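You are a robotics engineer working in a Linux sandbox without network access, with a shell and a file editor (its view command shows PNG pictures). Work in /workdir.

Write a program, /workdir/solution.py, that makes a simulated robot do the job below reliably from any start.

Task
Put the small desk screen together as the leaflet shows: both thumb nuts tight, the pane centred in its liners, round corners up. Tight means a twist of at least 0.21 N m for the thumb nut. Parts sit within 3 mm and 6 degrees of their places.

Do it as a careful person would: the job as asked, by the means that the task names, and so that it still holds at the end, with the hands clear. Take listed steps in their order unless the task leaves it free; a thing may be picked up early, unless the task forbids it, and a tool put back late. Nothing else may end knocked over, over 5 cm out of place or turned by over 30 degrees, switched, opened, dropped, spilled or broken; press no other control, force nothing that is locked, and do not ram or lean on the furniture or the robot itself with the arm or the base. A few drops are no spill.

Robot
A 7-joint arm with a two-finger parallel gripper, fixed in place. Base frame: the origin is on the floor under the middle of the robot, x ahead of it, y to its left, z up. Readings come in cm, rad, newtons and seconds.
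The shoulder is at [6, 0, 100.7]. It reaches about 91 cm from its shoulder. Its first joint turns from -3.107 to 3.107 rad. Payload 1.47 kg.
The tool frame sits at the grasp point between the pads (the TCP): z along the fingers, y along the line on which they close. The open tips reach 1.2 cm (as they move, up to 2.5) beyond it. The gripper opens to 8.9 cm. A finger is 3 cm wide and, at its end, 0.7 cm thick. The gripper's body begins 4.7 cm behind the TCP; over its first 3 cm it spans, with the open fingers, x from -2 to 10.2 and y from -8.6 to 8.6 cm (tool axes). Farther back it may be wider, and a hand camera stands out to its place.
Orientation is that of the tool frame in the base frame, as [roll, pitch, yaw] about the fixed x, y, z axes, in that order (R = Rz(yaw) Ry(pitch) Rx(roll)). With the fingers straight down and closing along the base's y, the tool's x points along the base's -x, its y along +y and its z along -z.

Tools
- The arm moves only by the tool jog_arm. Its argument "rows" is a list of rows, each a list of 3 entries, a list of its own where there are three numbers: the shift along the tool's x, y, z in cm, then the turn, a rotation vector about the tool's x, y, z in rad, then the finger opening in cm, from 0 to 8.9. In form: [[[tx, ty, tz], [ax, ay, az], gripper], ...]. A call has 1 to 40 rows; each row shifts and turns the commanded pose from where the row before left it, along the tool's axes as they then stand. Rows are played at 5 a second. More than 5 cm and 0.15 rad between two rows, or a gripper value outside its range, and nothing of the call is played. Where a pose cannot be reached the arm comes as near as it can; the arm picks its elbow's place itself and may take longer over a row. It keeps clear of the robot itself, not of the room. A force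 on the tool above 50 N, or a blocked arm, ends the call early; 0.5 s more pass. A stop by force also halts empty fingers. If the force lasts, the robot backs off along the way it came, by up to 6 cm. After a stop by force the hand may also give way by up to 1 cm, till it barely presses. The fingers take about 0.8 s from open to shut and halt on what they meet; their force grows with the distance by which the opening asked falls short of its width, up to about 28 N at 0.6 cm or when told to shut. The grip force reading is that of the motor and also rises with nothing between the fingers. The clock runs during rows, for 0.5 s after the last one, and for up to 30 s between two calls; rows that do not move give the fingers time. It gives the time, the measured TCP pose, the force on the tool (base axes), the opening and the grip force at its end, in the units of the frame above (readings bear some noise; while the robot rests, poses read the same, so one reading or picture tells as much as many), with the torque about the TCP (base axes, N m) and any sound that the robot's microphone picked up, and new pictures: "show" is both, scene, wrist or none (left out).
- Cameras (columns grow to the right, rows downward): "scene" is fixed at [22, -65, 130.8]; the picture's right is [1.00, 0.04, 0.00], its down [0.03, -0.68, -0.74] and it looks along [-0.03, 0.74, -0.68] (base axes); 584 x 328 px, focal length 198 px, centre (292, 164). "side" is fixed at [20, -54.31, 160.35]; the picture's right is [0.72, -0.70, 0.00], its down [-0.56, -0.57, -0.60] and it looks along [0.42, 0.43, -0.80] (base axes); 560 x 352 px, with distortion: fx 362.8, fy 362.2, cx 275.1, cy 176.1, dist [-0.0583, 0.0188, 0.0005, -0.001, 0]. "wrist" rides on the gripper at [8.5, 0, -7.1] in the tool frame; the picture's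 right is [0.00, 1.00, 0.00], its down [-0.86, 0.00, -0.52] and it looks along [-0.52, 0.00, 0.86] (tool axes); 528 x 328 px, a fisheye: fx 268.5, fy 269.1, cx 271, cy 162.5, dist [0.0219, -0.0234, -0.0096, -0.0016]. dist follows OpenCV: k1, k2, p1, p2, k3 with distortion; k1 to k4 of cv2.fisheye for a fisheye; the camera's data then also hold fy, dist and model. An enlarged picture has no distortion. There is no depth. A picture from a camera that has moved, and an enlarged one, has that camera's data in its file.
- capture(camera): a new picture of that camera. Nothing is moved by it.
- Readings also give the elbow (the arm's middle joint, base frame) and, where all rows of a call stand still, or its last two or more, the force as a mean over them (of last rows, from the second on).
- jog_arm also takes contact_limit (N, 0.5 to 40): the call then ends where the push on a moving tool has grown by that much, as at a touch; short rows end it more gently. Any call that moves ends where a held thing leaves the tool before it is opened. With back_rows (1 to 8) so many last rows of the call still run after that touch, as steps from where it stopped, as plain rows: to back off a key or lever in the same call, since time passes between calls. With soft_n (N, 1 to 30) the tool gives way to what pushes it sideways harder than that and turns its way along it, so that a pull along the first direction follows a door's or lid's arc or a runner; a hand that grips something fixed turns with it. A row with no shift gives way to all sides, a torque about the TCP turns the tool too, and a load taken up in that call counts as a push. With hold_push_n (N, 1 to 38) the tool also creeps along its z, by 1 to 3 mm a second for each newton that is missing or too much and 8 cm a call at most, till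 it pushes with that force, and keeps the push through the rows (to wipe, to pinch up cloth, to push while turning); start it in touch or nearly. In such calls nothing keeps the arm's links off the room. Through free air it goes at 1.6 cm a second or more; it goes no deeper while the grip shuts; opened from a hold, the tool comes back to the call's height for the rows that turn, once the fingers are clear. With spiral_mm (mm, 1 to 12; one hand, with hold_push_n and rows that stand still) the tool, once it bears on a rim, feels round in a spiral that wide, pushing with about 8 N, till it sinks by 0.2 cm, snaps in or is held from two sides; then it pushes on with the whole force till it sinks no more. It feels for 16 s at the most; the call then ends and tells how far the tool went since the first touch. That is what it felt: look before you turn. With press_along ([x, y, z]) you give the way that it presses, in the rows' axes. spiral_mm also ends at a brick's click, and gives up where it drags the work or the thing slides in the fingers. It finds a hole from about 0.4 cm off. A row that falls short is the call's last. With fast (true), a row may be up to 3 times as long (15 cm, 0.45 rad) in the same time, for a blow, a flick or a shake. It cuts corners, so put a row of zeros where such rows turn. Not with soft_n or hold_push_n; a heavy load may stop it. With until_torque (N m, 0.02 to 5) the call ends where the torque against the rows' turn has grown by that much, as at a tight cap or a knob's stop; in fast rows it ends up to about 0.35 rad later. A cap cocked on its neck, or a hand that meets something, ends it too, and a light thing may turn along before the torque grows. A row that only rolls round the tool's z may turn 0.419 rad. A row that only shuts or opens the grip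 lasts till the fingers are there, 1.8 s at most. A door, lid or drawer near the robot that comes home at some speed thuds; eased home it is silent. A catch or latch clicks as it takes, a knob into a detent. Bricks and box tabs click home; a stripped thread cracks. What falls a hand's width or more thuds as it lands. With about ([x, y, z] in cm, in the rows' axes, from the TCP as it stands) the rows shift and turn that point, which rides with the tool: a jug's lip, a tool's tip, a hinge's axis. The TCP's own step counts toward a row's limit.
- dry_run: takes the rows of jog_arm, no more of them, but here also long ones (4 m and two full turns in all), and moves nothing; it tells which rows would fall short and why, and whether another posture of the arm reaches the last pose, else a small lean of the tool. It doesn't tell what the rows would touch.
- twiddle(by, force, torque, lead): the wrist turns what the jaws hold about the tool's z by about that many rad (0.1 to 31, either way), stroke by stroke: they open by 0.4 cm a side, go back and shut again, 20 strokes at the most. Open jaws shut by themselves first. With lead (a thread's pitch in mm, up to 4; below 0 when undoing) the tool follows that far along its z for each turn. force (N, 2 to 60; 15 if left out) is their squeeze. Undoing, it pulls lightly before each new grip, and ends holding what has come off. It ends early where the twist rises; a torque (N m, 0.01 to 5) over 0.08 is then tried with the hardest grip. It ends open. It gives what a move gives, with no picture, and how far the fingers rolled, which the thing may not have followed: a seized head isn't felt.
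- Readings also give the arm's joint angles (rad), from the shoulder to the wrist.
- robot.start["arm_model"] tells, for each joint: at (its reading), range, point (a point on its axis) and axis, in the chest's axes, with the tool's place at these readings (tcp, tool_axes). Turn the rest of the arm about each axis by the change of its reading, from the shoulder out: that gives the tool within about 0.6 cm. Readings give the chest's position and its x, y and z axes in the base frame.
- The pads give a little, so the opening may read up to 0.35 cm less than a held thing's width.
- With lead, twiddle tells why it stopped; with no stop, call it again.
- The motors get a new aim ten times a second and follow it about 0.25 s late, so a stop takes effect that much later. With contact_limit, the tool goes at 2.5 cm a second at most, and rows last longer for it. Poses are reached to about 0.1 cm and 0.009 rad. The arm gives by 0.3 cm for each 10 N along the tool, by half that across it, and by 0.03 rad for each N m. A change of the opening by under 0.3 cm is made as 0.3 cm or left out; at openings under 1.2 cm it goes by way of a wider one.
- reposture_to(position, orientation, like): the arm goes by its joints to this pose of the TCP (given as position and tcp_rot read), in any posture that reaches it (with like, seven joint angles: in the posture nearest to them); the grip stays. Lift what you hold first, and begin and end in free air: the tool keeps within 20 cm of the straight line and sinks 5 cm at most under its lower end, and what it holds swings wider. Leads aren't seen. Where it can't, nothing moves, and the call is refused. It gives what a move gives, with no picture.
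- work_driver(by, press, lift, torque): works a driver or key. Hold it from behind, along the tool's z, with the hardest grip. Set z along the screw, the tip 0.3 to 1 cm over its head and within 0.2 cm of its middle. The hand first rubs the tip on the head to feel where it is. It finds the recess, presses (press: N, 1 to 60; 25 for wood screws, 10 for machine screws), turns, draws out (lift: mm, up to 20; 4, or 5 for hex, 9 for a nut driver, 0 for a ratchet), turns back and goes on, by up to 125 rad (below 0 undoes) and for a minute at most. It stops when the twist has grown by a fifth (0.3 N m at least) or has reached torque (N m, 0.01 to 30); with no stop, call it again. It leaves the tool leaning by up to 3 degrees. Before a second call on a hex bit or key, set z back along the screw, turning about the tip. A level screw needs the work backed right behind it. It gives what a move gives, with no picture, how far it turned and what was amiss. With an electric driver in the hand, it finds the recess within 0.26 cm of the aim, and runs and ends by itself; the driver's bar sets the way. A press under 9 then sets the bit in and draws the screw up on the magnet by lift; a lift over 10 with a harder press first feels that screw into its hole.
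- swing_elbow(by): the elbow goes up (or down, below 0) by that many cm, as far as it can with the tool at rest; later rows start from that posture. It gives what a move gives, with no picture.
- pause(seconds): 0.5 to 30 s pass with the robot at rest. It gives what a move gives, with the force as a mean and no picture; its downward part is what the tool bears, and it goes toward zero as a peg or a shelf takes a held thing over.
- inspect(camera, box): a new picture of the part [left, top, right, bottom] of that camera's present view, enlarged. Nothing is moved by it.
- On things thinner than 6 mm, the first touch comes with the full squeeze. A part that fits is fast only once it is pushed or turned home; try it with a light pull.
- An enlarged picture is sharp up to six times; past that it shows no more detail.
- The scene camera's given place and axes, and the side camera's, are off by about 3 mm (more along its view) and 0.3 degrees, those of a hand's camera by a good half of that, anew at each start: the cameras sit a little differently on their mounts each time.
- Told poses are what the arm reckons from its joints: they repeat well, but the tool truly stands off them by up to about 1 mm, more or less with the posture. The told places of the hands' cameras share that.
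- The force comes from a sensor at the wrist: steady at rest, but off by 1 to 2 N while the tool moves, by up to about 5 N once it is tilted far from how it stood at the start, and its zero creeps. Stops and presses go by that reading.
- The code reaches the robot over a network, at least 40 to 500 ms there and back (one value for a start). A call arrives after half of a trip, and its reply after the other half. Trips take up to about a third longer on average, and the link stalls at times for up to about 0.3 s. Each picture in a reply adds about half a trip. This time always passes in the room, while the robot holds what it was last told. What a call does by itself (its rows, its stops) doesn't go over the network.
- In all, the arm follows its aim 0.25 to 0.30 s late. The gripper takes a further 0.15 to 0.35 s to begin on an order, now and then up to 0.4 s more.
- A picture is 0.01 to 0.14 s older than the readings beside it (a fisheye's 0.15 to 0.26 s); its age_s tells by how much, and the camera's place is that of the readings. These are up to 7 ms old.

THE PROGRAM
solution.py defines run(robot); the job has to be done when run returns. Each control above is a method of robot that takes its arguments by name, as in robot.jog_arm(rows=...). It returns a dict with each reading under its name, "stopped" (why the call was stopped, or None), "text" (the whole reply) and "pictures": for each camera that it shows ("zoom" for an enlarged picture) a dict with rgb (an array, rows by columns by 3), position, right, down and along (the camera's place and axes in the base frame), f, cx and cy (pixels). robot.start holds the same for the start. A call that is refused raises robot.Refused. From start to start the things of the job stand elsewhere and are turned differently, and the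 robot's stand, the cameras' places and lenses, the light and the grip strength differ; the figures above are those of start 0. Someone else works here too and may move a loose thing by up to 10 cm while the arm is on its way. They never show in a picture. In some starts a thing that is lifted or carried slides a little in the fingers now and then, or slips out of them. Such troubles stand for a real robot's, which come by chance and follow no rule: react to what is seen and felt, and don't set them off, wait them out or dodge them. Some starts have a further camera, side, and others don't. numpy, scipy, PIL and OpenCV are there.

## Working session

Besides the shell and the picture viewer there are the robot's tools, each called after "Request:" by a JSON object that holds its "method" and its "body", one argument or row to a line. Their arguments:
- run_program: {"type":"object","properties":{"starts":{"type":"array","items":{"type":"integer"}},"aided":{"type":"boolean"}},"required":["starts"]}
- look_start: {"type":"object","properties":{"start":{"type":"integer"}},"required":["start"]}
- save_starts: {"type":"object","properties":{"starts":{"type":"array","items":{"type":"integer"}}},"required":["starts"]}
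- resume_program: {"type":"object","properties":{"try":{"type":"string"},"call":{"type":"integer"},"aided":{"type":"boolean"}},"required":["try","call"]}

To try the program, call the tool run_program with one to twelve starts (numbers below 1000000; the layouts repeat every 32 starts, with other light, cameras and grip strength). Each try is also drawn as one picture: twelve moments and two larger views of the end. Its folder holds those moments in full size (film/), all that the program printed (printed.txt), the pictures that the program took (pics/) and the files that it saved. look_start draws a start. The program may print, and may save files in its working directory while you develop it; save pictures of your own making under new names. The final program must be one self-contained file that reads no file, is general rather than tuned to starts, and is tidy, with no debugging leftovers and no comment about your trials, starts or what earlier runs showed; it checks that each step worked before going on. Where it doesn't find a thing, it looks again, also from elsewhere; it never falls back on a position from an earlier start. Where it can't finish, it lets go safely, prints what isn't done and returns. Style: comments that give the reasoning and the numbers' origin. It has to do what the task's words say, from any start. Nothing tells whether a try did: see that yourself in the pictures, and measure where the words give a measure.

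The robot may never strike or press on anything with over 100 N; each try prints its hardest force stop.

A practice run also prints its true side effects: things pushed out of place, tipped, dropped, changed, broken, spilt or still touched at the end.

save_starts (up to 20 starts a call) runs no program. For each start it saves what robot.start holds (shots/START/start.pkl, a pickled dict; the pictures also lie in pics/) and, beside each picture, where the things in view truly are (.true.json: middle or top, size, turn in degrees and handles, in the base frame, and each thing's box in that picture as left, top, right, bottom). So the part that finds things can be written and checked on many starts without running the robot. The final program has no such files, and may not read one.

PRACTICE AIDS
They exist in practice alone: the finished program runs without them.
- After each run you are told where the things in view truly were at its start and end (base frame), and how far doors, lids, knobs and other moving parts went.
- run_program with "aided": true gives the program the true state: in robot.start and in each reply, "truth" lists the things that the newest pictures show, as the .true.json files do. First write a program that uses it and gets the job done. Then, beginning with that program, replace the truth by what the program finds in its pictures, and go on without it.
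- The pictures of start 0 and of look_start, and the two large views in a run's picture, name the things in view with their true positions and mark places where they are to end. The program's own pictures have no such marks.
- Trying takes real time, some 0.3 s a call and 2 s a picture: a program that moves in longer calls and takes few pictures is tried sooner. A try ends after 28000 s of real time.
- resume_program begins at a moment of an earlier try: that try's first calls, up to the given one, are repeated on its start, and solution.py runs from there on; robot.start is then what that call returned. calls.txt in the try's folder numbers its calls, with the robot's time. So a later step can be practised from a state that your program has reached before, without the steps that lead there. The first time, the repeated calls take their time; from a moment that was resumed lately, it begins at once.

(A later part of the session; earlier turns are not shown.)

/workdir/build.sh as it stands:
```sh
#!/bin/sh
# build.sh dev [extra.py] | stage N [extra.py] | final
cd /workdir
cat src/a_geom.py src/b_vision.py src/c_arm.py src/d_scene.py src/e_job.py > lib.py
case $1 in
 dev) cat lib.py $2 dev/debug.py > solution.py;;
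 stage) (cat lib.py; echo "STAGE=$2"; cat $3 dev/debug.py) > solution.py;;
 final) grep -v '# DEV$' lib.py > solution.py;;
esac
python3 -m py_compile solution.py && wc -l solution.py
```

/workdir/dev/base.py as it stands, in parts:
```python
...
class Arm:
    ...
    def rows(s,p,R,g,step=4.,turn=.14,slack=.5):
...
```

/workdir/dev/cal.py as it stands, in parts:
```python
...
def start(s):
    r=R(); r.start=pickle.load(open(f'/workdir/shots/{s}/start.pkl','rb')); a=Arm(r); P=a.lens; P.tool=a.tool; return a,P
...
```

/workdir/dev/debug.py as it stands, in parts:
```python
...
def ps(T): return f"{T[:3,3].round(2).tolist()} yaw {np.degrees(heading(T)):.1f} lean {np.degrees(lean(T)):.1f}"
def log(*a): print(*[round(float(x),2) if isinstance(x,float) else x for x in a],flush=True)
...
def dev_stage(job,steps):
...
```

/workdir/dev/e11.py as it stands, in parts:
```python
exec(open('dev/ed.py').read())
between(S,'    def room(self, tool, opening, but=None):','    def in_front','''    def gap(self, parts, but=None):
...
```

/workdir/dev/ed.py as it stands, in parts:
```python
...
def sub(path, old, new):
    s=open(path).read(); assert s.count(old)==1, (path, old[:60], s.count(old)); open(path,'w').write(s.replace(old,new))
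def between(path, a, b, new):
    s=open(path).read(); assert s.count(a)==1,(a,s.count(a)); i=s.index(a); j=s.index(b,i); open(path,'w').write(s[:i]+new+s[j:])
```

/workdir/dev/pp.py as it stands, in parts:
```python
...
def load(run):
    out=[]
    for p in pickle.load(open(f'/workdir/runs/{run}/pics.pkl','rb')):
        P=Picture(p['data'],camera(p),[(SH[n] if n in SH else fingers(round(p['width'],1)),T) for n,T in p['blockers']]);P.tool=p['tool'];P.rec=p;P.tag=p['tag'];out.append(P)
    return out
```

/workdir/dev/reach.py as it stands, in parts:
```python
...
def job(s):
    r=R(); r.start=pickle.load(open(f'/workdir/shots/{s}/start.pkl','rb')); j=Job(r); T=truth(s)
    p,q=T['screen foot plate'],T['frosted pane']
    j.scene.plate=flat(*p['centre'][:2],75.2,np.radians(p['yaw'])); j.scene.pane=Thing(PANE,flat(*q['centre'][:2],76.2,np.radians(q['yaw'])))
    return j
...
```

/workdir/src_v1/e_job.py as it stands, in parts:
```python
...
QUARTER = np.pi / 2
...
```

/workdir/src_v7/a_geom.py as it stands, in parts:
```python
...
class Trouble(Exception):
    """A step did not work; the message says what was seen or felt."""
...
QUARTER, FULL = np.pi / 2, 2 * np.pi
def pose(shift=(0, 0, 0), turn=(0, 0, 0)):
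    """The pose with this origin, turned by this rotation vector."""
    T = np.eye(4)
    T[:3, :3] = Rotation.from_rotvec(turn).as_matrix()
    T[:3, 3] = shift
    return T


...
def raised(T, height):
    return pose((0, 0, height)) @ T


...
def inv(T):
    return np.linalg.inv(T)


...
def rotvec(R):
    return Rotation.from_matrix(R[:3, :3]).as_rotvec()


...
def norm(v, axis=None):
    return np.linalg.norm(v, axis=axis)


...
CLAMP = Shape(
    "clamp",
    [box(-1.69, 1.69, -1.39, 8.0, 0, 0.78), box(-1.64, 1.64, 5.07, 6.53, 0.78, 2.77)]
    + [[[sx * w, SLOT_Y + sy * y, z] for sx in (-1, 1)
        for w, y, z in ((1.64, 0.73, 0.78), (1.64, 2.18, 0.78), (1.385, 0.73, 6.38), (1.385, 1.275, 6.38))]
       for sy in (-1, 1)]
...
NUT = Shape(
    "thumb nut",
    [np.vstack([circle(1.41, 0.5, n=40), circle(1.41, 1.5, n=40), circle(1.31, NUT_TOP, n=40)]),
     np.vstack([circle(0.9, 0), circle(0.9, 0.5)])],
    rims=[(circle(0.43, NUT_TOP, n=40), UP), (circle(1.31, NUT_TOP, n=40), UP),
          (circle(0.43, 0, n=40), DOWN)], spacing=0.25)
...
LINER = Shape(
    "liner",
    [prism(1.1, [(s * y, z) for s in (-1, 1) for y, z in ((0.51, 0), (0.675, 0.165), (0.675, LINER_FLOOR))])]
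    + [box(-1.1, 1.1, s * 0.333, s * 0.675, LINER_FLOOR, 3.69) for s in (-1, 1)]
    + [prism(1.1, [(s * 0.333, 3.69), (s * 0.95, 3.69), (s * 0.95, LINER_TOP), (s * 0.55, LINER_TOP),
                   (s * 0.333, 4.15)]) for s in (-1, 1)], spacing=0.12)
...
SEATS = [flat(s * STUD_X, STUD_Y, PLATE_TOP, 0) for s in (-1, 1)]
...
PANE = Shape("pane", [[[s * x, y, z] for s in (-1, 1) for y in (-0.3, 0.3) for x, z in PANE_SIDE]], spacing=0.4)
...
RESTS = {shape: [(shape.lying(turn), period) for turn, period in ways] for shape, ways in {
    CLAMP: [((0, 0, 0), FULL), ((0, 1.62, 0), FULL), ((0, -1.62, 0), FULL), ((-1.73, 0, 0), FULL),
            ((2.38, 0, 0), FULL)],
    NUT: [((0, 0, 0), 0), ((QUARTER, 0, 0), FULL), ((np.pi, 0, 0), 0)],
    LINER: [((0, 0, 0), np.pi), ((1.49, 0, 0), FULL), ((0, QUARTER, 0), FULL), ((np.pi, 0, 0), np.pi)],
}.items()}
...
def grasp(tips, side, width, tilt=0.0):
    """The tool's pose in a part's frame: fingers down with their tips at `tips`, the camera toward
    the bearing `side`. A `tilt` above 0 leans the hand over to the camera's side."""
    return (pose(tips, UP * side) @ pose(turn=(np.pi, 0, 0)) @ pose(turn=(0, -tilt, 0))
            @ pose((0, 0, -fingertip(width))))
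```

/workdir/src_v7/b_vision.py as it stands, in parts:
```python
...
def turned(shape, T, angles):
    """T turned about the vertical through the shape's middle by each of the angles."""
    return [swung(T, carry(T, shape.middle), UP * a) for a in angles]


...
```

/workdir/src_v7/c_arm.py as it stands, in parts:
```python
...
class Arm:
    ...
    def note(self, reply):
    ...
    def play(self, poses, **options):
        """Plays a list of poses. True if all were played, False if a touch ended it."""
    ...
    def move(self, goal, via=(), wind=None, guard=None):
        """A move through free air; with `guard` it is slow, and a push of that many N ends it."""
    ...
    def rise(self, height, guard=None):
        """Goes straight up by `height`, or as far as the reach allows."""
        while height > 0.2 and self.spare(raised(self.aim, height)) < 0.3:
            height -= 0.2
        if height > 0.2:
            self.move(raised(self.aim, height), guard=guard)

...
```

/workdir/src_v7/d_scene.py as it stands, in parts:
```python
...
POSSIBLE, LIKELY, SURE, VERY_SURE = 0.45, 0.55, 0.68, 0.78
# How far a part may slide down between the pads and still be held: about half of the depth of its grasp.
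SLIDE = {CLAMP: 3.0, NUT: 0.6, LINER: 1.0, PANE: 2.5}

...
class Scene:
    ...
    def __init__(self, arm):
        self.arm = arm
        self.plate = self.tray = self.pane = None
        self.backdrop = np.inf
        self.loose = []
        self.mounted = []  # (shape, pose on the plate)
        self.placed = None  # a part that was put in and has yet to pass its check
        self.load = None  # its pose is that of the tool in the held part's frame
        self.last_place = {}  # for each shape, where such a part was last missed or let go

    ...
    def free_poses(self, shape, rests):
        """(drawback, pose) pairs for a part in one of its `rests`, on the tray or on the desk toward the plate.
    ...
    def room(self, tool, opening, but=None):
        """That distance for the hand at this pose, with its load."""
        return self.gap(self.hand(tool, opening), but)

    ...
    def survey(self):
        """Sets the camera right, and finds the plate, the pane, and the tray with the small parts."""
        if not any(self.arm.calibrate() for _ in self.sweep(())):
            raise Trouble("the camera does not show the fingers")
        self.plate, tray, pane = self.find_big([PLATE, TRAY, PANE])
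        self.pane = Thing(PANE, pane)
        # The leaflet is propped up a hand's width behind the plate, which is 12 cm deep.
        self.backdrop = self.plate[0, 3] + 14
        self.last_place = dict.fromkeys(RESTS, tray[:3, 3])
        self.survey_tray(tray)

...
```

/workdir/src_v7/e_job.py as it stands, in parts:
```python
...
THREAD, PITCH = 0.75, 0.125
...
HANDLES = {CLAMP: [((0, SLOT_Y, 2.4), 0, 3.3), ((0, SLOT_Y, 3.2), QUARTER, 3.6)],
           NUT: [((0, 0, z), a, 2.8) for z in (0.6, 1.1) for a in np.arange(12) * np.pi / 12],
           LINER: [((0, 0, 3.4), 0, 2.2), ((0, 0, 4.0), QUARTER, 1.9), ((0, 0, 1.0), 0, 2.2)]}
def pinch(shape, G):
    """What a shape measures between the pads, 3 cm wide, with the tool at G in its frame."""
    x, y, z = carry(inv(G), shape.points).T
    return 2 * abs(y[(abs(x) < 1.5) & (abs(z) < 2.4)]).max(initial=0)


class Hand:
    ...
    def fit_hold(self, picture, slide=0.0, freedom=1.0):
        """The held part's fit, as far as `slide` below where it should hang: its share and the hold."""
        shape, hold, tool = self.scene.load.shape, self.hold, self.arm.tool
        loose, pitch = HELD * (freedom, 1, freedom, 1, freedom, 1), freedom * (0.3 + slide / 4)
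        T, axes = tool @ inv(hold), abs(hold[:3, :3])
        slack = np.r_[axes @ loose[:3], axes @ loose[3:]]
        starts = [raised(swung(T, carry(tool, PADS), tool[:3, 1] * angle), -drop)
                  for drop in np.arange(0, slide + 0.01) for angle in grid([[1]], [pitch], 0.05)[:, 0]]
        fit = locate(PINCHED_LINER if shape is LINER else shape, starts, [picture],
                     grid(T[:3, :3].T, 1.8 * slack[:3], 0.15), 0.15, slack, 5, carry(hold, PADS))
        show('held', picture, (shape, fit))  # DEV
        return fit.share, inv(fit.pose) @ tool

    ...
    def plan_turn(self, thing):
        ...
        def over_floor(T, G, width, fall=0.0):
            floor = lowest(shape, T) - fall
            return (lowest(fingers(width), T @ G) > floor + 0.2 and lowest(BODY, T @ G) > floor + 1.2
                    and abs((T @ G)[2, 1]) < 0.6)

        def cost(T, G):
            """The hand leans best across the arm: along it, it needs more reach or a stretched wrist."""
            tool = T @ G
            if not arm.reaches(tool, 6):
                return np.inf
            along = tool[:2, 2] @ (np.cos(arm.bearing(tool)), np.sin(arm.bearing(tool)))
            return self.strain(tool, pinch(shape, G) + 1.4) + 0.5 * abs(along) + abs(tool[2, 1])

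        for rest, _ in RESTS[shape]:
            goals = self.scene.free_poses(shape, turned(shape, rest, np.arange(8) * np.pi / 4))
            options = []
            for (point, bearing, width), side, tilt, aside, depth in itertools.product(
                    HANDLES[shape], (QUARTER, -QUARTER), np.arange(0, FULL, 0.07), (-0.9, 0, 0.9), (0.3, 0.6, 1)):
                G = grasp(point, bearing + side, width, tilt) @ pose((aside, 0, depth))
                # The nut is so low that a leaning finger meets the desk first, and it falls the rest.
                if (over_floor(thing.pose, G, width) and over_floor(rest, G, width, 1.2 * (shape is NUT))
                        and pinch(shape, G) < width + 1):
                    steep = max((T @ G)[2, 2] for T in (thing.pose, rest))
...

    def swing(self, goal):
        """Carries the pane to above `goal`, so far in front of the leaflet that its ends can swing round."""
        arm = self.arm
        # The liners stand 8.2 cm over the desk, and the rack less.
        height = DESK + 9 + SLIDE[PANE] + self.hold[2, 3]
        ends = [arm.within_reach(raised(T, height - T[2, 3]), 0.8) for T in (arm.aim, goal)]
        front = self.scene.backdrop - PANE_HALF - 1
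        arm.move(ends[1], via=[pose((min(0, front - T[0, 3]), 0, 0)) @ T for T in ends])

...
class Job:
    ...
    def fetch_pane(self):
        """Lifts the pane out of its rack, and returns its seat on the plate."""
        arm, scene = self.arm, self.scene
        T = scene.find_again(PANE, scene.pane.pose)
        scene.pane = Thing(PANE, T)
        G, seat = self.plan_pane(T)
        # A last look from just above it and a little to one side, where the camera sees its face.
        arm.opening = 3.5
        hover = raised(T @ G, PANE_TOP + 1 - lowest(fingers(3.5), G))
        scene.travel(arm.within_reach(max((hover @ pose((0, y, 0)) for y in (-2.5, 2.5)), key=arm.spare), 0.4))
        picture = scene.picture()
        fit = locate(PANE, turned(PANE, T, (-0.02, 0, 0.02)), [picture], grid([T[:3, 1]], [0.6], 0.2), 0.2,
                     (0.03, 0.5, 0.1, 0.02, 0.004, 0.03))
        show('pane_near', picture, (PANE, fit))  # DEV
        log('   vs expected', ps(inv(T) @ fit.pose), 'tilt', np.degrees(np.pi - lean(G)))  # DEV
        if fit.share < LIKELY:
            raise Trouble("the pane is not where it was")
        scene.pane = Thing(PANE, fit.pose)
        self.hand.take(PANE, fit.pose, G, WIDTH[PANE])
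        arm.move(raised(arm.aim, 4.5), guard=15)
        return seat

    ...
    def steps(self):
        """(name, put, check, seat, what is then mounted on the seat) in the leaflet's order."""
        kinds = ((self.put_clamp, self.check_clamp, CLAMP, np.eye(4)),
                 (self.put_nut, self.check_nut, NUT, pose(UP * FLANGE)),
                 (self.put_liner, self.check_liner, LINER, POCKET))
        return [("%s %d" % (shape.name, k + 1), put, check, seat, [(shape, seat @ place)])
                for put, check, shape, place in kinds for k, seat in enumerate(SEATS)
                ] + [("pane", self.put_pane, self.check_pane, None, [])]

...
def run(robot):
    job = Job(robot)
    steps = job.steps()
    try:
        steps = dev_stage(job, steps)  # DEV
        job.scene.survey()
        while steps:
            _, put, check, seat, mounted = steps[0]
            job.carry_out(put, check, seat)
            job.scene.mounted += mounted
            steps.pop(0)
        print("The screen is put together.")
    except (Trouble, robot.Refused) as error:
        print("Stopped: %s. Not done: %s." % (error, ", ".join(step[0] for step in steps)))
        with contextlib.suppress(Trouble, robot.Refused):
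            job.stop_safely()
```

View /workdir/a.png

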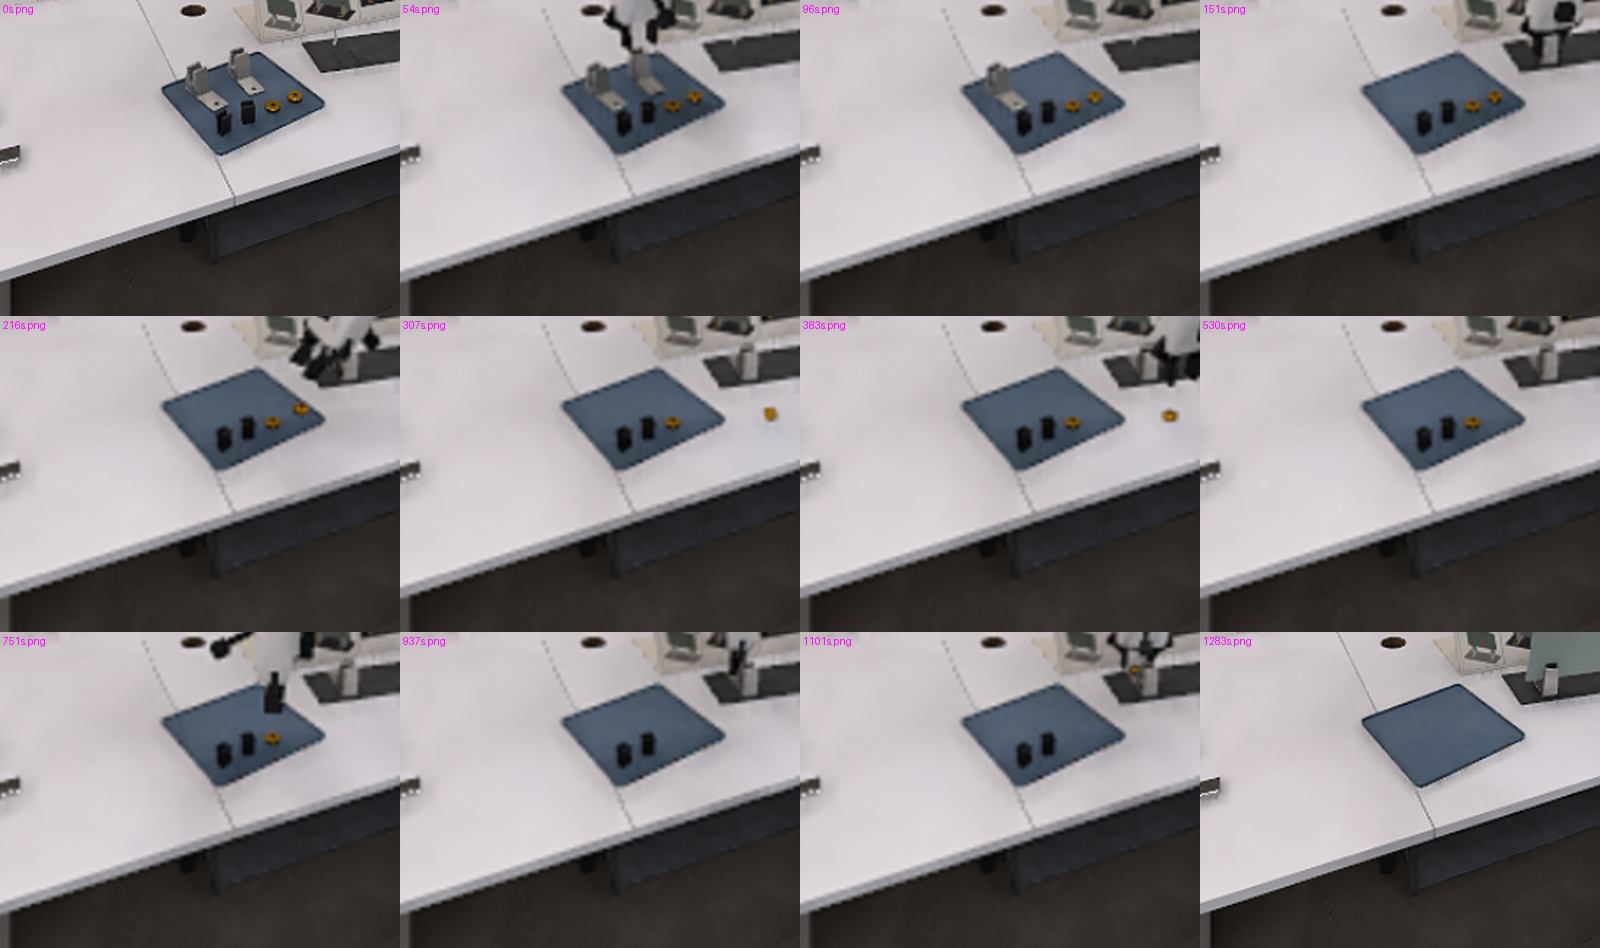

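```bash
cd /workdir && cat > dev/e12.py <<'E'
exec(open('dev/ed.py').read())
sub(S,'''# How far a part may slide down between the pads and still be held: about half of the depth of its grasp.
SLIDE = {CLAMP: 3.0, NUT: 0.6, LINER: 1.0, PANE: 2.5}''',
'''# How far a part may slide down between the pads. A small part is carried with that and 0.8 cm more of
# room under it, the whole depth of its grasp: if it slips, it is out of the fingers before it lands,
# and drags nothing along. The pane is allowed half of its grasp's depth.
SLIDE = {CLAMP: 5.0, NUT: 0.6, LINER: 1.0, PANE: 2.5}''')
sub(J,"freedom * (0.3 + slide / 4)","freedom * min(0.3 + slide / 4, 1)")
sub(J,'''        arm.move(raised(arm.aim, 4.5), guard=15)
        return seat''','''        # Out of the slots, and on past the grasp's depth: if it slips, it stays in the rack.
        arm.move(raised(arm.aim, 4.5), guard=15)
        arm.rise(4)
        return seat''')
# far seat first
sub(S,'''        self.backdrop = np.inf
''','''        self.backdrop = np.inf
        self.seats = SEATS
''')
sub(S,'''        self.last_place = dict.fromkeys(RESTS, tray[:3, 3])
''','''        # The seat farther from the tray comes first, so that no clamp is carried over the other.
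        self.seats = sorted(SEATS, key=lambda seat: -norm((self.plate @ seat - tray)[:2, 3]))
        self.last_place = dict.fromkeys(RESTS, tray[:3, 3])
''')
sub(J,"for k, seat in enumerate(SEATS)\n","for k, seat in enumerate(self.scene.seats)\n")
sub(J,'''        steps = dev_stage(job, steps)  # DEV
        job.scene.survey()
''','''        job.scene.survey()
        steps = job.steps()
        steps = dev_stage(job, steps)  # DEV
''')
between(J,'''        for rest, _ in RESTS[shape]:
            goals =''','''    def swing(self, goal):''','''        def plan(rest):
            goals = self.scene.free_poses(shape, turned(shape, rest, np.arange(8) * np.pi / 4))
            options = []
            for (point, bearing, width), side, tilt, aside, depth in itertools.product(
                    HANDLES[shape], (QUARTER, -QUARTER), np.arange(0, FULL, 0.07), (-0.9, 0, 0.9), (0.3, 0.6, 1)):
                G = grasp(point, bearing + side, width, tilt) @ pose((aside, 0, depth))
                # The nut is so low that a leaning finger meets the desk first, and it falls the rest.
                if (over_floor(thing.pose, G, width) and over_floor(rest, G, width, 1.2 * (shape is NUT))
                        and pinch(shape, G) < width + 1):
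                    steep = max((T @ G)[2, 2] for T in (thing.pose, rest))
                    options.append((cost(thing.pose, G) + 1.5 * steep - min(depth, 1.5 - abs(aside)), G))
            for total, G in sorted(options, key=lambda option: option[0])[:12]:
                costs = [cost(T, G) + drawback for drawback, T in goals]
                if total + min(costs, default=np.inf) < np.inf:
                    return self.scene.room(thing.pose @ G, pinch(shape, G) + 1.4), G, goals[np.argmin(costs)][1]
            return None

        # Upright if there is room for that grasp, else any other way first; failing that, the least cramped.
        plans = []
        for rest, _ in RESTS[shape]:
            plans += filter(None, [plan(rest)])
            if plans and plans[-1][0] > -0.15:
                break
        if not plans:
            raise Trouble("the fallen %s cannot be turned up" % shape.name)
        return max(plans, key=lambda plan: plan[0])[1:]

''')
E
python3 dev/e12.py && cat dev/ed.py && grep -n "def swing" src/e_job.py && ./build.sh dev && (python3 dev/t_p2.py 0 2 '[(0,1),(1,2),(2,1),(4,1)]' > o1.txt 2>&1 & python3 dev/t_p2.py 1 2 '[(0,2),(1,3),(3,2),(5,2)]' > o2.txt 2>&1; wait); cat o1.txt o2.txt | cut -c1-130
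```

```text
A,S,J,G,V='src/c_arm.py','src/d_scene.py','src/e_job.py','src/a_geom.py','src/b_vision.py'
def sub(path, old, new):
    s=open(path).read(); assert s.count(old)==1, (path, old[:60], s.count(old)); open(path,'w').write(s.replace(old,new))
def between(path, a, b, new):
    s=open(path).read(); assert s.count(a)==1,(a,s.count(a)); i=s.index(a); j=s.index(b,i); open(path,'w').write(s[:i]+new+s[j:])
268:    def swing(self, goal):
1918 solution.py
0 0 clamp 1 at [74.  9.] w 3.8 leans 34 59 room 0.6 2.7 ->lean 0 [71.  8. 79.] t 1
0 1 clamp 2 at [ 72. -13.] w 3.9 leans 17 17 room 0.5 1.5 ->lean 93 [55.  0. 77.] t 2
0 2 b nut 1 at [ 61. -10.] w 2.8 leans 10 10 room -0.2 2.2 ->lean 90 [55. -4. 76.] t 9
0 4 liner 1 at [63. 14.] w 2.2 leans 22 63 room 2.4 1.6 ->lean 0 [55. -4. 77.] t 1
2 0 clamp 1 at [61. 13.] w 4.1 leans 30 63 room 0.5 1.8 ->lean 0 [48.  7. 78.] t 0
2 1 clamp 2 at [63. 14.] w 4.2 leans 22 71 room 0.2 3.9 ->lean 0 [48.  7. 78.] t 0
2 2 b nut 1 at [59. 17.] w 2.8 leans 19 71 room 0.1 2.1 ->lean 0 [48. 11. 76.] t 2
2 4 liner 1 at [59. 13.] w 2.2 leans 2 2 room 0.6 1.8 ->lean 85 [48. 11. 76.] t 2
4 0 clamp 1 at [67. 17.] w 3.8 leans 34 59 room 1.4 2.3 ->lean 0 [52.  4. 78.] t 1
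4 1 clamp 2 at [66. 20.] w 3.6 leans 18 75 room 0.9 1.2 ->lean 0 [52.  4. 78.] t 1
4 2 b nut 1 at [58. 12.] w 2.8 leans 58 32 room 0.9 2.9 ->lean 0 [52. -4. 76.] t 3
4 4 liner 1 at [63. 19.] w 2.2 leans 45 40 room 1.7 3.3 ->lean 0 [52. -4. 77.] t 1
6 0 clamp 1 at [59. -1.] w 4.1 leans 57 36 room 0.7 1.2 ->lean 0 [ 44. -14.  78.] t 1
6 1 clamp 2 at [ 61. -18.] w 4.1 leans 30 63 room 1.1 1.6 ->lean 0 [ 44. -10.  78.] t 1
6 2 b nut 1 at [49. -1.] w 2.8 leans 58 32 room 0.5 3.3 ->lean 0 [44. -6. 76.] t 3
6 4 liner 1 at [60. -2.] w 2.2 leans 26 59 room 0.5 2.1 ->lean 0 [44. -6. 77.] t 1
8 0 clamp 1 at [62. -6.] w 4.1 leans 57 36 room 1.4 0.6 ->lean 0 [ 46. -13.  78.] t 1
8 1 clamp 2 at [59. -4.] w 4.1 leans 57 36 room 0.6 0.8 ->lean 0 [46. -9. 78.] t 1
8 2 b nut 1 at [58.  1.] w 2.8 leans 58 32 room 0.5 1.7 ->lean 0 [46.  3. 76.] t 3
8 4 liner 1 at [59.  1.] w 2.2 leans 30 55 room 0.6 2.4 ->lean 0 [46.  3. 77.] t 1
10 0 clamp 1 at [64.  6.] w 4.1 leans 34 59 room 1.2 2.8 ->lean 0 [48.  0. 78.] t 0
10 1 clamp 2 at [64. 26.] w 3.9 leans 18 75 room 0.7 0.7 ->lean 0 [48.  0. 78.] t 1
10 2 b nut 1 at [65.  4.] w 2.8 leans 70 20 room 0.0 1.4 ->lean 0 [48.  0. 76.] t 3
10 4 liner 1 at [69.  4.] w 2.2 leans 14 71 room 0.2 2.1 ->lean 0 [48. -4. 77.] t 1
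12 0 clamp 1 at [70.  2.] w 4.1 leans 2 2 room 0.8 3.5 ->lean 93 [56. -1. 77.] t 2
12 1 clamp 2 at [70. 13.] w 3.7 leans 14 79 room 1.0 0.6 ->lean 0 [56. -1. 78.] t 1
12 2 b nut 1 at [61. 12.] w 2.8 leans 58 32 room 0.7 2.7 ->lean 0 [56.  3. 76.] t 3
12 4 liner 1 at [68.  9.] w 2.2 leans 34 51 room 0.0 1.8 ->lean 0 [56.  3. 77.] t 1
14 0 clamp 1 at [64. 23.] w 4.1 leans 34 59 room 1.8 2.2 ->lean 0 [66. 25. 79.] t 0
14 1 clamp 2 at [68. 23.] w 4.1 leans 1 1 room 1.3 3.1 ->lean 93 [49. -2. 77.] t 2
14 2 b nut 1 at [53. -0.] w 2.8 leans 58 32 room 1.0 2.1 ->lean 0 [49. -2. 76.] t 2
14 4 liner 1 at [58. 19.] w 2.2 leans 9 9 room -0.1 1.9 ->lean 85 [49. -2. 76.] t 2
16 0 clamp 1 at [ 68. -11.] w 3.9 leans 18 75 room 1.6 1.6 ->lean 0 [56. -5. 78.] t 0
16 1 clamp 2 at [67. 30.] w 4.1 leans 2 2 room 2.6 4.2 ->lean 93 [56. -1. 77.] t 3
16 2 b nut 1 at [66.  3.] w 2.8 leans 16 16 room 0.5 1.8 ->lean 90 [56.  7. 76.] t 7
16 4 liner 1 at [62.  5.] w 2.2 leans 45 40 room 1.4 3.7 ->lean 0 [56.  3. 77.] t 1
18 0 clamp 1 at [68. 29.] w 4.1 leans 1 1 room 2.4 4.4 ->lean 93 [49.  2. 77.] t 2
18 1 clamp 2 at [61.  1.] w 3.9 leans 18 75 room 0.6 0.6 ->lean 0 [49. 14. 78.] t 1
18 2 b nut 1 at [57. 15.] w 2.8 leans 58 32 room 1.0 1.4 ->lean 0 [49.  2. 76.] t 3
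18 4 liner 1 at [57. 32.] w 2.2 leans 14 71 room 1.1 0.7 ->lean 0 [49. 10. 77.] t 1
20 0 clamp 1 at [ 71. -14.] w 3.8 leans 34 59 room 1.0 1.6 ->lean 0 [57. -1. 78.] t 0
20 1 clamp 2 at [74. 12.] w 4.1 leans 3 3 room 0.8 4.3 ->lean 93 [57. -1. 77.] t 2
20 2 b nut 1 at [66. -8.] w 2.8 leans 58 32 room 0.6 2.4 ->lean 0 [57. -1. 76.] t 3
20 4 liner 1 at [63.  9.] w 2.2 leans 45 40 room 0.3 2.5 ->lean 0 [57. -1. 77.] t 1
22 0 clamp 1 at [71.  1.] w 4.1 leans 57 36 room 2.2 3.4 ->lean 0 [53. 16. 78.] t 1
22 1 clamp 2 at [68. 21.] w 3.8 leans 34 59 room 0.7 2.0 ->lean 0 [69.  4. 78.] t 1
22 2 b nut 1 at [65.  8.] w 2.8 leans 58 32 room 1.6 1.1 ->lean 0 [53. 12. 76.] t 2
22 4 liner 1 at [60. 26.] w 2.2 leans 45 40 room 0.6 0.8 ->lean 0 [62. 19. 78.] t 1
24 0 clamp 1 at [56. 25.] w 4.1 leans 34 59 room 0.6 1.2 ->lean 0 [42. 14. 78.] t 1
24 1 clamp 2 at [61. 19.] w 4.2 leans 26 67 room 0.2 1.1 ->lean 0 [42. 10. 78.] t 1
24 2 b nut 1 at [50. 15.] w 2.8 leans 6 6 room 0.6 2.8 ->lean 90 [42. -2. 76.] t 6
24 4 liner 1 at [52. 20.] w 2.2 leans 45 40 room 1.3 0.6 ->lean 0 [42.  2. 77.] t 1
26 0 clamp 1 at [ 54. -17.] w 4.1 leans 34 59 room 0.8 1.1 ->lean 0 [42. -3. 78.] t 0
26 1 clamp 2 at [57.  6.] w 4.1 leans 34 59 room 0.9 2.0 ->lean 0 [42. -3. 78.] t 1
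26 2 b nut 1 at [ 54. -28.] w 2.8 leans 19 71 room 0.1 2.7 ->lean 0 [ 42. -19.  76.] t 2
26 4 liner 1 at [ 50. -24.] w 2.2 leans 14 71 room 0.2 0.8 ->lean 0 [42. -3. 77.] t 1
28 0 clamp 1 at [69.  3.] w 3.7 leans 14 79 room 0.7 0.8 ->lean 0 [55. -1. 78.] t 0
28 1 clamp 2 at [69. 31.] w 3.9 leans 18 75 room 0.4 1.7 ->lean 0 [55.  3. 78.] t 1
28 2 b nut 1 at [63.  6.] w 2.8 leans 58 32 room 1.6 1.0 ->lean 0 [55. -1. 76.] t 3
28 4 liner 1 at [ 67. -12.] w 2.2 leans 6 79 room 0.5 1.4 ->lean 0 [55. -1. 77.] t 1
30 0 clamp 1 at [62. 19.] w 4.1 leans 34 59 room 0.6 1.6 ->lean 0 [63. 13. 78.] t 1
30 1 clamp 2 at [64. -2.] w 3.9 leans 26 67 room 0.6 0.6 ->lean 0 [63. 13. 78.] t 1
30 2 b nut 1 at [51. 21.] w 2.8 leans 23 67 room 0.1 1.7 ->lean 0 [47. 13. 76.] t 2
30 4 liner 1 at [57. 19.] w 2.2 leans 45 40 room 0.7 3.1 ->lean 0 [47. 13. 77.] t 1
1 0 clamp 2 at [67. 10.] w 4.1 leans 57 36 room 0.4 3.1 ->lean 0 [54.  2. 78.] t 1
1 1 clamp 3 at [69. 25.] w 3.4 leans 0 0 room 2.3 3.4 ->lean 99 [54.  2. 79.] t 4
1 3 b nut 2 at [75. -1.] w 2.8 leans 0 0 room 0.7 2.8 ->lean 180 [54. -2. 76.] t 9
1 5 liner 2 at [61. 10.] w 1.9 leans 50 40 room 0.5 0.7 ->lean 0 [54. -2. 77.] t 1
3 0 clamp 2 at [ 72. -15.] w 4.1 leans 57 36 room 0.9 3.5 ->lean 0 [ 53. -13.  78.] t 0
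3 1 clamp 3 at [63. -3.] w 3.4 leans 32 67 room 1.0 1.1 ->lean 0 [65. 17. 79.] t 0
3 3 b nut 2 at [59. 15.] w 2.8 leans 33 57 room 1.8 1.5 ->lean 90 [ 53. -13.  76.] t 5
3 5 liner 2 at [58. 18.] w 1.9 leans 50 40 room 1.0 3.5 ->lean 0 [ 53. -13.  77.] t 1
5 0 clamp 2 at [65. 14.] w 4.2 leans 22 71 room 0.2 1.3 ->lean 0 [49.  4. 78.] t 1
5 1 clamp 3 at [ 62. -16.] w 3.3 leans 28 71 room 0.9 1.6 ->lean 0 [49. -0. 78.] t 1
5 3 b nut 2 at [56.  8.] w 2.8 leans 33 57 room 0.9 1.4 ->lean 90 [49.  4. 76.] t 5
5 5 liner 2 at [53. 27.] w 1.9 leans 50 40 room 1.1 3.7 ->lean 0 [49.  4. 77.] t 1
7 0 clamp 2 at [61. -7.] w 4.1 leans 34 59 room 0.8 1.2 ->lean 0 [47.  1. 78.] t 0
7 1 clamp 3 at [63. 18.] w 3.4 leans 0 0 room 0.8 7.0 ->lean 99 [47.  1. 79.] t 3
7 3 b nut 2 at [57. 14.] w 2.8 leans 0 0 room 1.1 1.8 ->lean 180 [47. -3. 76.] t 10
7 5 liner 2 at [54. 25.] w 1.9 leans 50 40 room 1.8 2.3 ->lean 0 [47.  1. 77.] t 1
9 0 clamp 2 at [73. -1.] w 3.7 leans 14 79 room -0.1 1.4 ->lean 0 [55.  2. 78.] t 0
9 1 clamp 3 at [66.  4.] w 3.3 leans 36 63 room 0.6 2.8 ->lean 0 [55. -2. 78.] t 1
9 3 b nut 2 at [59.  3.] w 2.8 leans 33 57 room 1.8 0.8 ->lean 90 [55. -2. 76.] t 5
9 5 liner 2 at [ 67. -15.] w 1.9 leans 50 40 room 0.6 4.2 ->lean 0 [55.  2. 77.] t 1
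11 0 clamp 2 at [61. 16.] w 3.8 leans 34 59 room 0.2 3.8 ->lean 0 [ 49. -12.  78.] t 0
11 1 clamp 3 at [ 63. -16.] w 3.4 leans 32 67 room 1.2 1.7 ->lean 0 [ 49. -12.  78.] t 0
11 3 b nut 2 at [ 59. -12.] w 2.8 leans 0 0 room 1.0 1.8 ->lean 180 [49. -8. 76.] t 10
11 5 liner 2 at [ 68. -15.] w 1.9 leans 11 79 room 0.5 0.6 ->lean 0 [49. -4. 77.] t 1
13 0 clamp 2 at [64.  9.] w 3.8 leans 34 59 room 0.6 3.2 ->lean 0 [47. -6. 78.] t 0
13 1 clamp 3 at [59. 13.] w 3.4 leans 32 67 room 0.6 1.1 ->lean 0 [60. 23. 79.] t 0
13 3 b nut 2 at [52. 19.] w 2.8 leans 33 57 room 0.9 1.5 ->lean 90 [47. -6. 76.] t 5
13 5 liner 2 at [55. 23.] w 1.9 leans 50 40 room 2.3 2.4 ->lean 0 [47. -6. 77.] t 1
15 0 clamp 2 at [71. 17.] w 4.1 leans 34 59 room 0.2 1.9 ->lean 0 [53.  3. 78.] t 1
15 1 clamp 3 at [73. 19.] w 3.4 leans 21 21 room 0.7 4.1 ->lean 99 [53. -1. 79.] t 3
15 3 b nut 2 at [62. 19.] w 2.8 leans 29 61 room -0.0 2.0 ->lean 90 [53. -1. 76.] t 5
15 5 liner 2 at [64. 16.] w 1.9 leans 31 59 room 0.7 3.1 ->lean 0 [53. -1. 77.] t 1
17 0 clamp 2 at [67. 17.] w 4.1 leans 57 36 room 0.9 0.9 ->lean 0 [53. -0. 78.] t 0
17 1 clamp 3 at [68. 32.] w 3.4 leans 3 3 room 3.7 6.0 ->lean 99 [53. -0. 79.] t 2
17 3 b nut 2 at [62. -8.] w 2.8 leans 33 57 room 0.6 1.2 ->lean 90 [53.  4. 76.] t 5
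17 5 liner 2 at [57. 41.] w 1.9 leans 25 25 room 0.5 3.9 ->lean 90 [53. -0. 76.] t 5
19 0 clamp 2 at [73. 19.] w 4.2 leans 15 15 room 0.5 4.5 ->lean 93 [52.  3. 77.] t 3
19 1 clamp 3 at [66. 30.] w 3.3 leans 24 75 room 0.1 1.5 ->lean 0 [52. -1. 78.] t 1
19 3 b nut 2 at [58.  5.] w 2.8 leans 25 65 room 0.1 1.7 ->lean 90 [52. -5. 76.] t 5
19 5 liner 2 at [56. 10.] w 1.9 leans 50 40 room -0.2 1.4 ->lean 0 [52.  3. 77.] t 3
21 0 clamp 2 at [68. 28.] w 4.1 leans 30 63 room 0.7 6.0 ->lean 0 [53. -3. 78.] t 0
21 1 clamp 3 at [61. -4.] w 3.4 leans 32 67 room 0.4 1.0 ->lean 0 [53. -3. 78.] t 1
21 3 b nut 2 at [62. 26.] w 2.8 leans 33 57 room 1.0 1.2 ->lean 90 [53.  1. 76.] t 4
21 5 liner 2 at [57. 34.] w 1.9 leans 27 63 room 0.8 1.0 ->lean 0 [53. -3. 77.] t 1
23 0 clamp 2 at [71. 21.] w 4.1 leans 34 59 room 1.0 1.9 ->lean 0 [55.  1. 78.] t 0
23 1 clamp 3 at [68. 23.] w 3.4 leans 32 67 room 0.9 1.8 ->lean 0 [55.  1. 78.] t 1
23 3 b nut 2 at [61. 10.] w 2.8 leans 33 57 room 2.2 1.8 ->lean 90 [55. -3. 76.] t 4
23 5 liner 2 at [61. 35.] w 1.9 leans 50 40 room 0.8 2.5 ->lean 0 [55.  1. 77.] t 1
25 0 clamp 2 at [70. 20.] w 4.3 leans 5 5 room 0.6 2.9 ->lean 93 [52. -2. 77.] t 2
25 1 clamp 3 at [62. 18.] w 3.3 leans 63 36 room 0.3 1.1 ->lean 0 [66. 29. 79.] t 1
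25 3 b nut 2 at [57. 25.] w 2.8 leans 29 61 room -0.1 1.9 ->lean 90 [52. 18. 76.] t 4
25 5 liner 2 at [58. 35.] w 1.9 leans 15 75 room 1.6 1.7 ->lean 0 [52. 18. 77.] t 1
27 0 clamp 2 at [65. 18.] w 4.1 leans 1 1 room 1.3 2.7 ->lean 93 [50.  2. 77.] t 2
27 1 clamp 3 at [64. 20.] w 3.4 leans 0 0 room 3.3 5.1 ->lean 99 [50.  2. 79.] t 4
27 3 b nut 2 at [57. 15.] w 2.8 leans 4 4 room 0.6 4.2 ->lean 180 [50. -2. 76.] t 9
27 5 liner 2 at [59.  8.] w 1.9 leans 50 40 room 0.6 4.2 ->lean 0 [50.  2. 77.] t 1
29 0 clamp 2 at [64. 14.] w 4.2 leans 26 67 room 0.8 0.9 ->lean 0 [47.  8. 78.] t 0
29 1 clamp 3 at [64. 34.] w 3.4 leans 0 0 room 3.2 4.1 ->lean 99 [47.  4. 79.] t 4
29 3 b nut 2 at [54.  6.] w 2.8 leans 33 57 room 0.0 1.4 ->lean 90 [47. -0. 76.] t 5
29 5 liner 2 at [55.  9.] w 1.9 leans 50 40 room 0.7 1.8 ->lean 0 [47.  4. 77.] t 1
31 0 clamp 2 at [64. 16.] w 4.1 leans 34 59 room 1.0 3.6 ->lean 0 [49. -8. 78.] t 0
31 1 clamp 3 at [ 63. -14.] w 3.4 leans 67 32 room 0.7 0.9 ->lean 0 [49. -8. 78.] t 1
31 3 b nut 2 at [ 62. -14.] w 2.8 leans 0 0 room 0.9 1.9 ->lean 180 [49.  0. 76.] t 9
31 5 liner 2 at [61. 12.] w 1.9 leans 50 40 room -0.1 2.9 ->lean 0 [49.  0. 77.] t 1
```

```bash
cd /workdir && cat > dev/drop2.py <<'E'
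TMAX=2600
def dev_extra(job,steps):
    p=np.array(job.robot.start['position']); rng=np.random.default_rng(int(abs(p@(100,1000,37))))
    arm,scene,hand=job.arm,job.scene,job.hand; armed=[False]; done=set(); play=arm.play; two=hand.two_views
    def play2(poses,**o):
        far=norm((poses[-1]-arm.aim)[:2,3])>6
        if not(armed[0] and far and scene.load and not o): return play(poses,**o)
        armed[0]=False; k=int(rng.integers(0,max(1,len(poses)-3))); rows=[]
        for i,T in enumerate(poses[:min(40,k+4)]):
            row=inv(arm.aim)@T; rows.append([row[:3,3].tolist(),rotvec(row).tolist(),arm.opening if i<k else arm.width+1.0]); arm.aim=T
        arm.note(job.robot.jog_arm(rows=rows)); arm.aim=arm.tool.copy()
        log('DROPPED',scene.load.shape.name,'row',k,'of',len(poses),'near',ps(arm.tool@inv(hand.hold)))
        arm.note(job.robot.pause(seconds=1.5))
        r=job.robot.capture(camera='scene')
        for t in r.get('truth',[]):
            if scene.load.shape.name in str(t.get('name','')): log('   TRUTH',t)
        arm.opening=0
        with contextlib.suppress(Trouble): play([arm.aim]*2)
        raise Trouble('forced drop')
    def two2(*a,**k):
        if len(scene.mounted) not in done: done.add(len(scene.mounted)); armed[0]=True
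        try: return two(*a,**k)
        finally: armed[0]=False
    arm.play=play2; hand.two_views=two2
    def nocheck(_): arm.rise(5); return True
    out=[]
    for name,put,check,seat,m in steps[:6]:
        if 'nut' in name: check=nocheck; m=[(NUT,raised(m[0][1],THREAD))]
        out.append((name,put,check,seat,m))
    return out
E
python3 - <<'E'
import json,glob
print(open(glob.glob('/workdir/shots/*/pics/*scene.true.json')[0]).read()[:500] if glob.glob('/workdir/shots/*/pics/*scene.true.json') else glob.glob('/workdir/shots/*/*')[:10])
E
./build.sh dev dev/drop2.py
```

```text
{"time_s": 0.0, "things": [{"name": "screen foot plate", "centre": [66.2, -14.0, 76.5], "size": [34.0, 11.8, 3.0], "yaw": 115.0, "tilt": 0, "foot_top_z": [75.0, 78.0], "box": [168, 179, 203, 232]}, {"name": "screen clamp", "centre": [68.2, 25.7, 78.6], "size": [3.4, 9.4, 6.4], "yaw": -81.0, "tilt": 0, "foot_top_z": [75.4, 81.8], "box": [90, 271, 132, 290]}, {"name": "clamp liner", "centre": [58.1, 27.4, 77.6], "size": [2.2, 1.9, 4.5], "yaw": -75.0, "tilt": 0, "foot_top_z": [75.4, 79.9], "box": [
1948 solution.py
```

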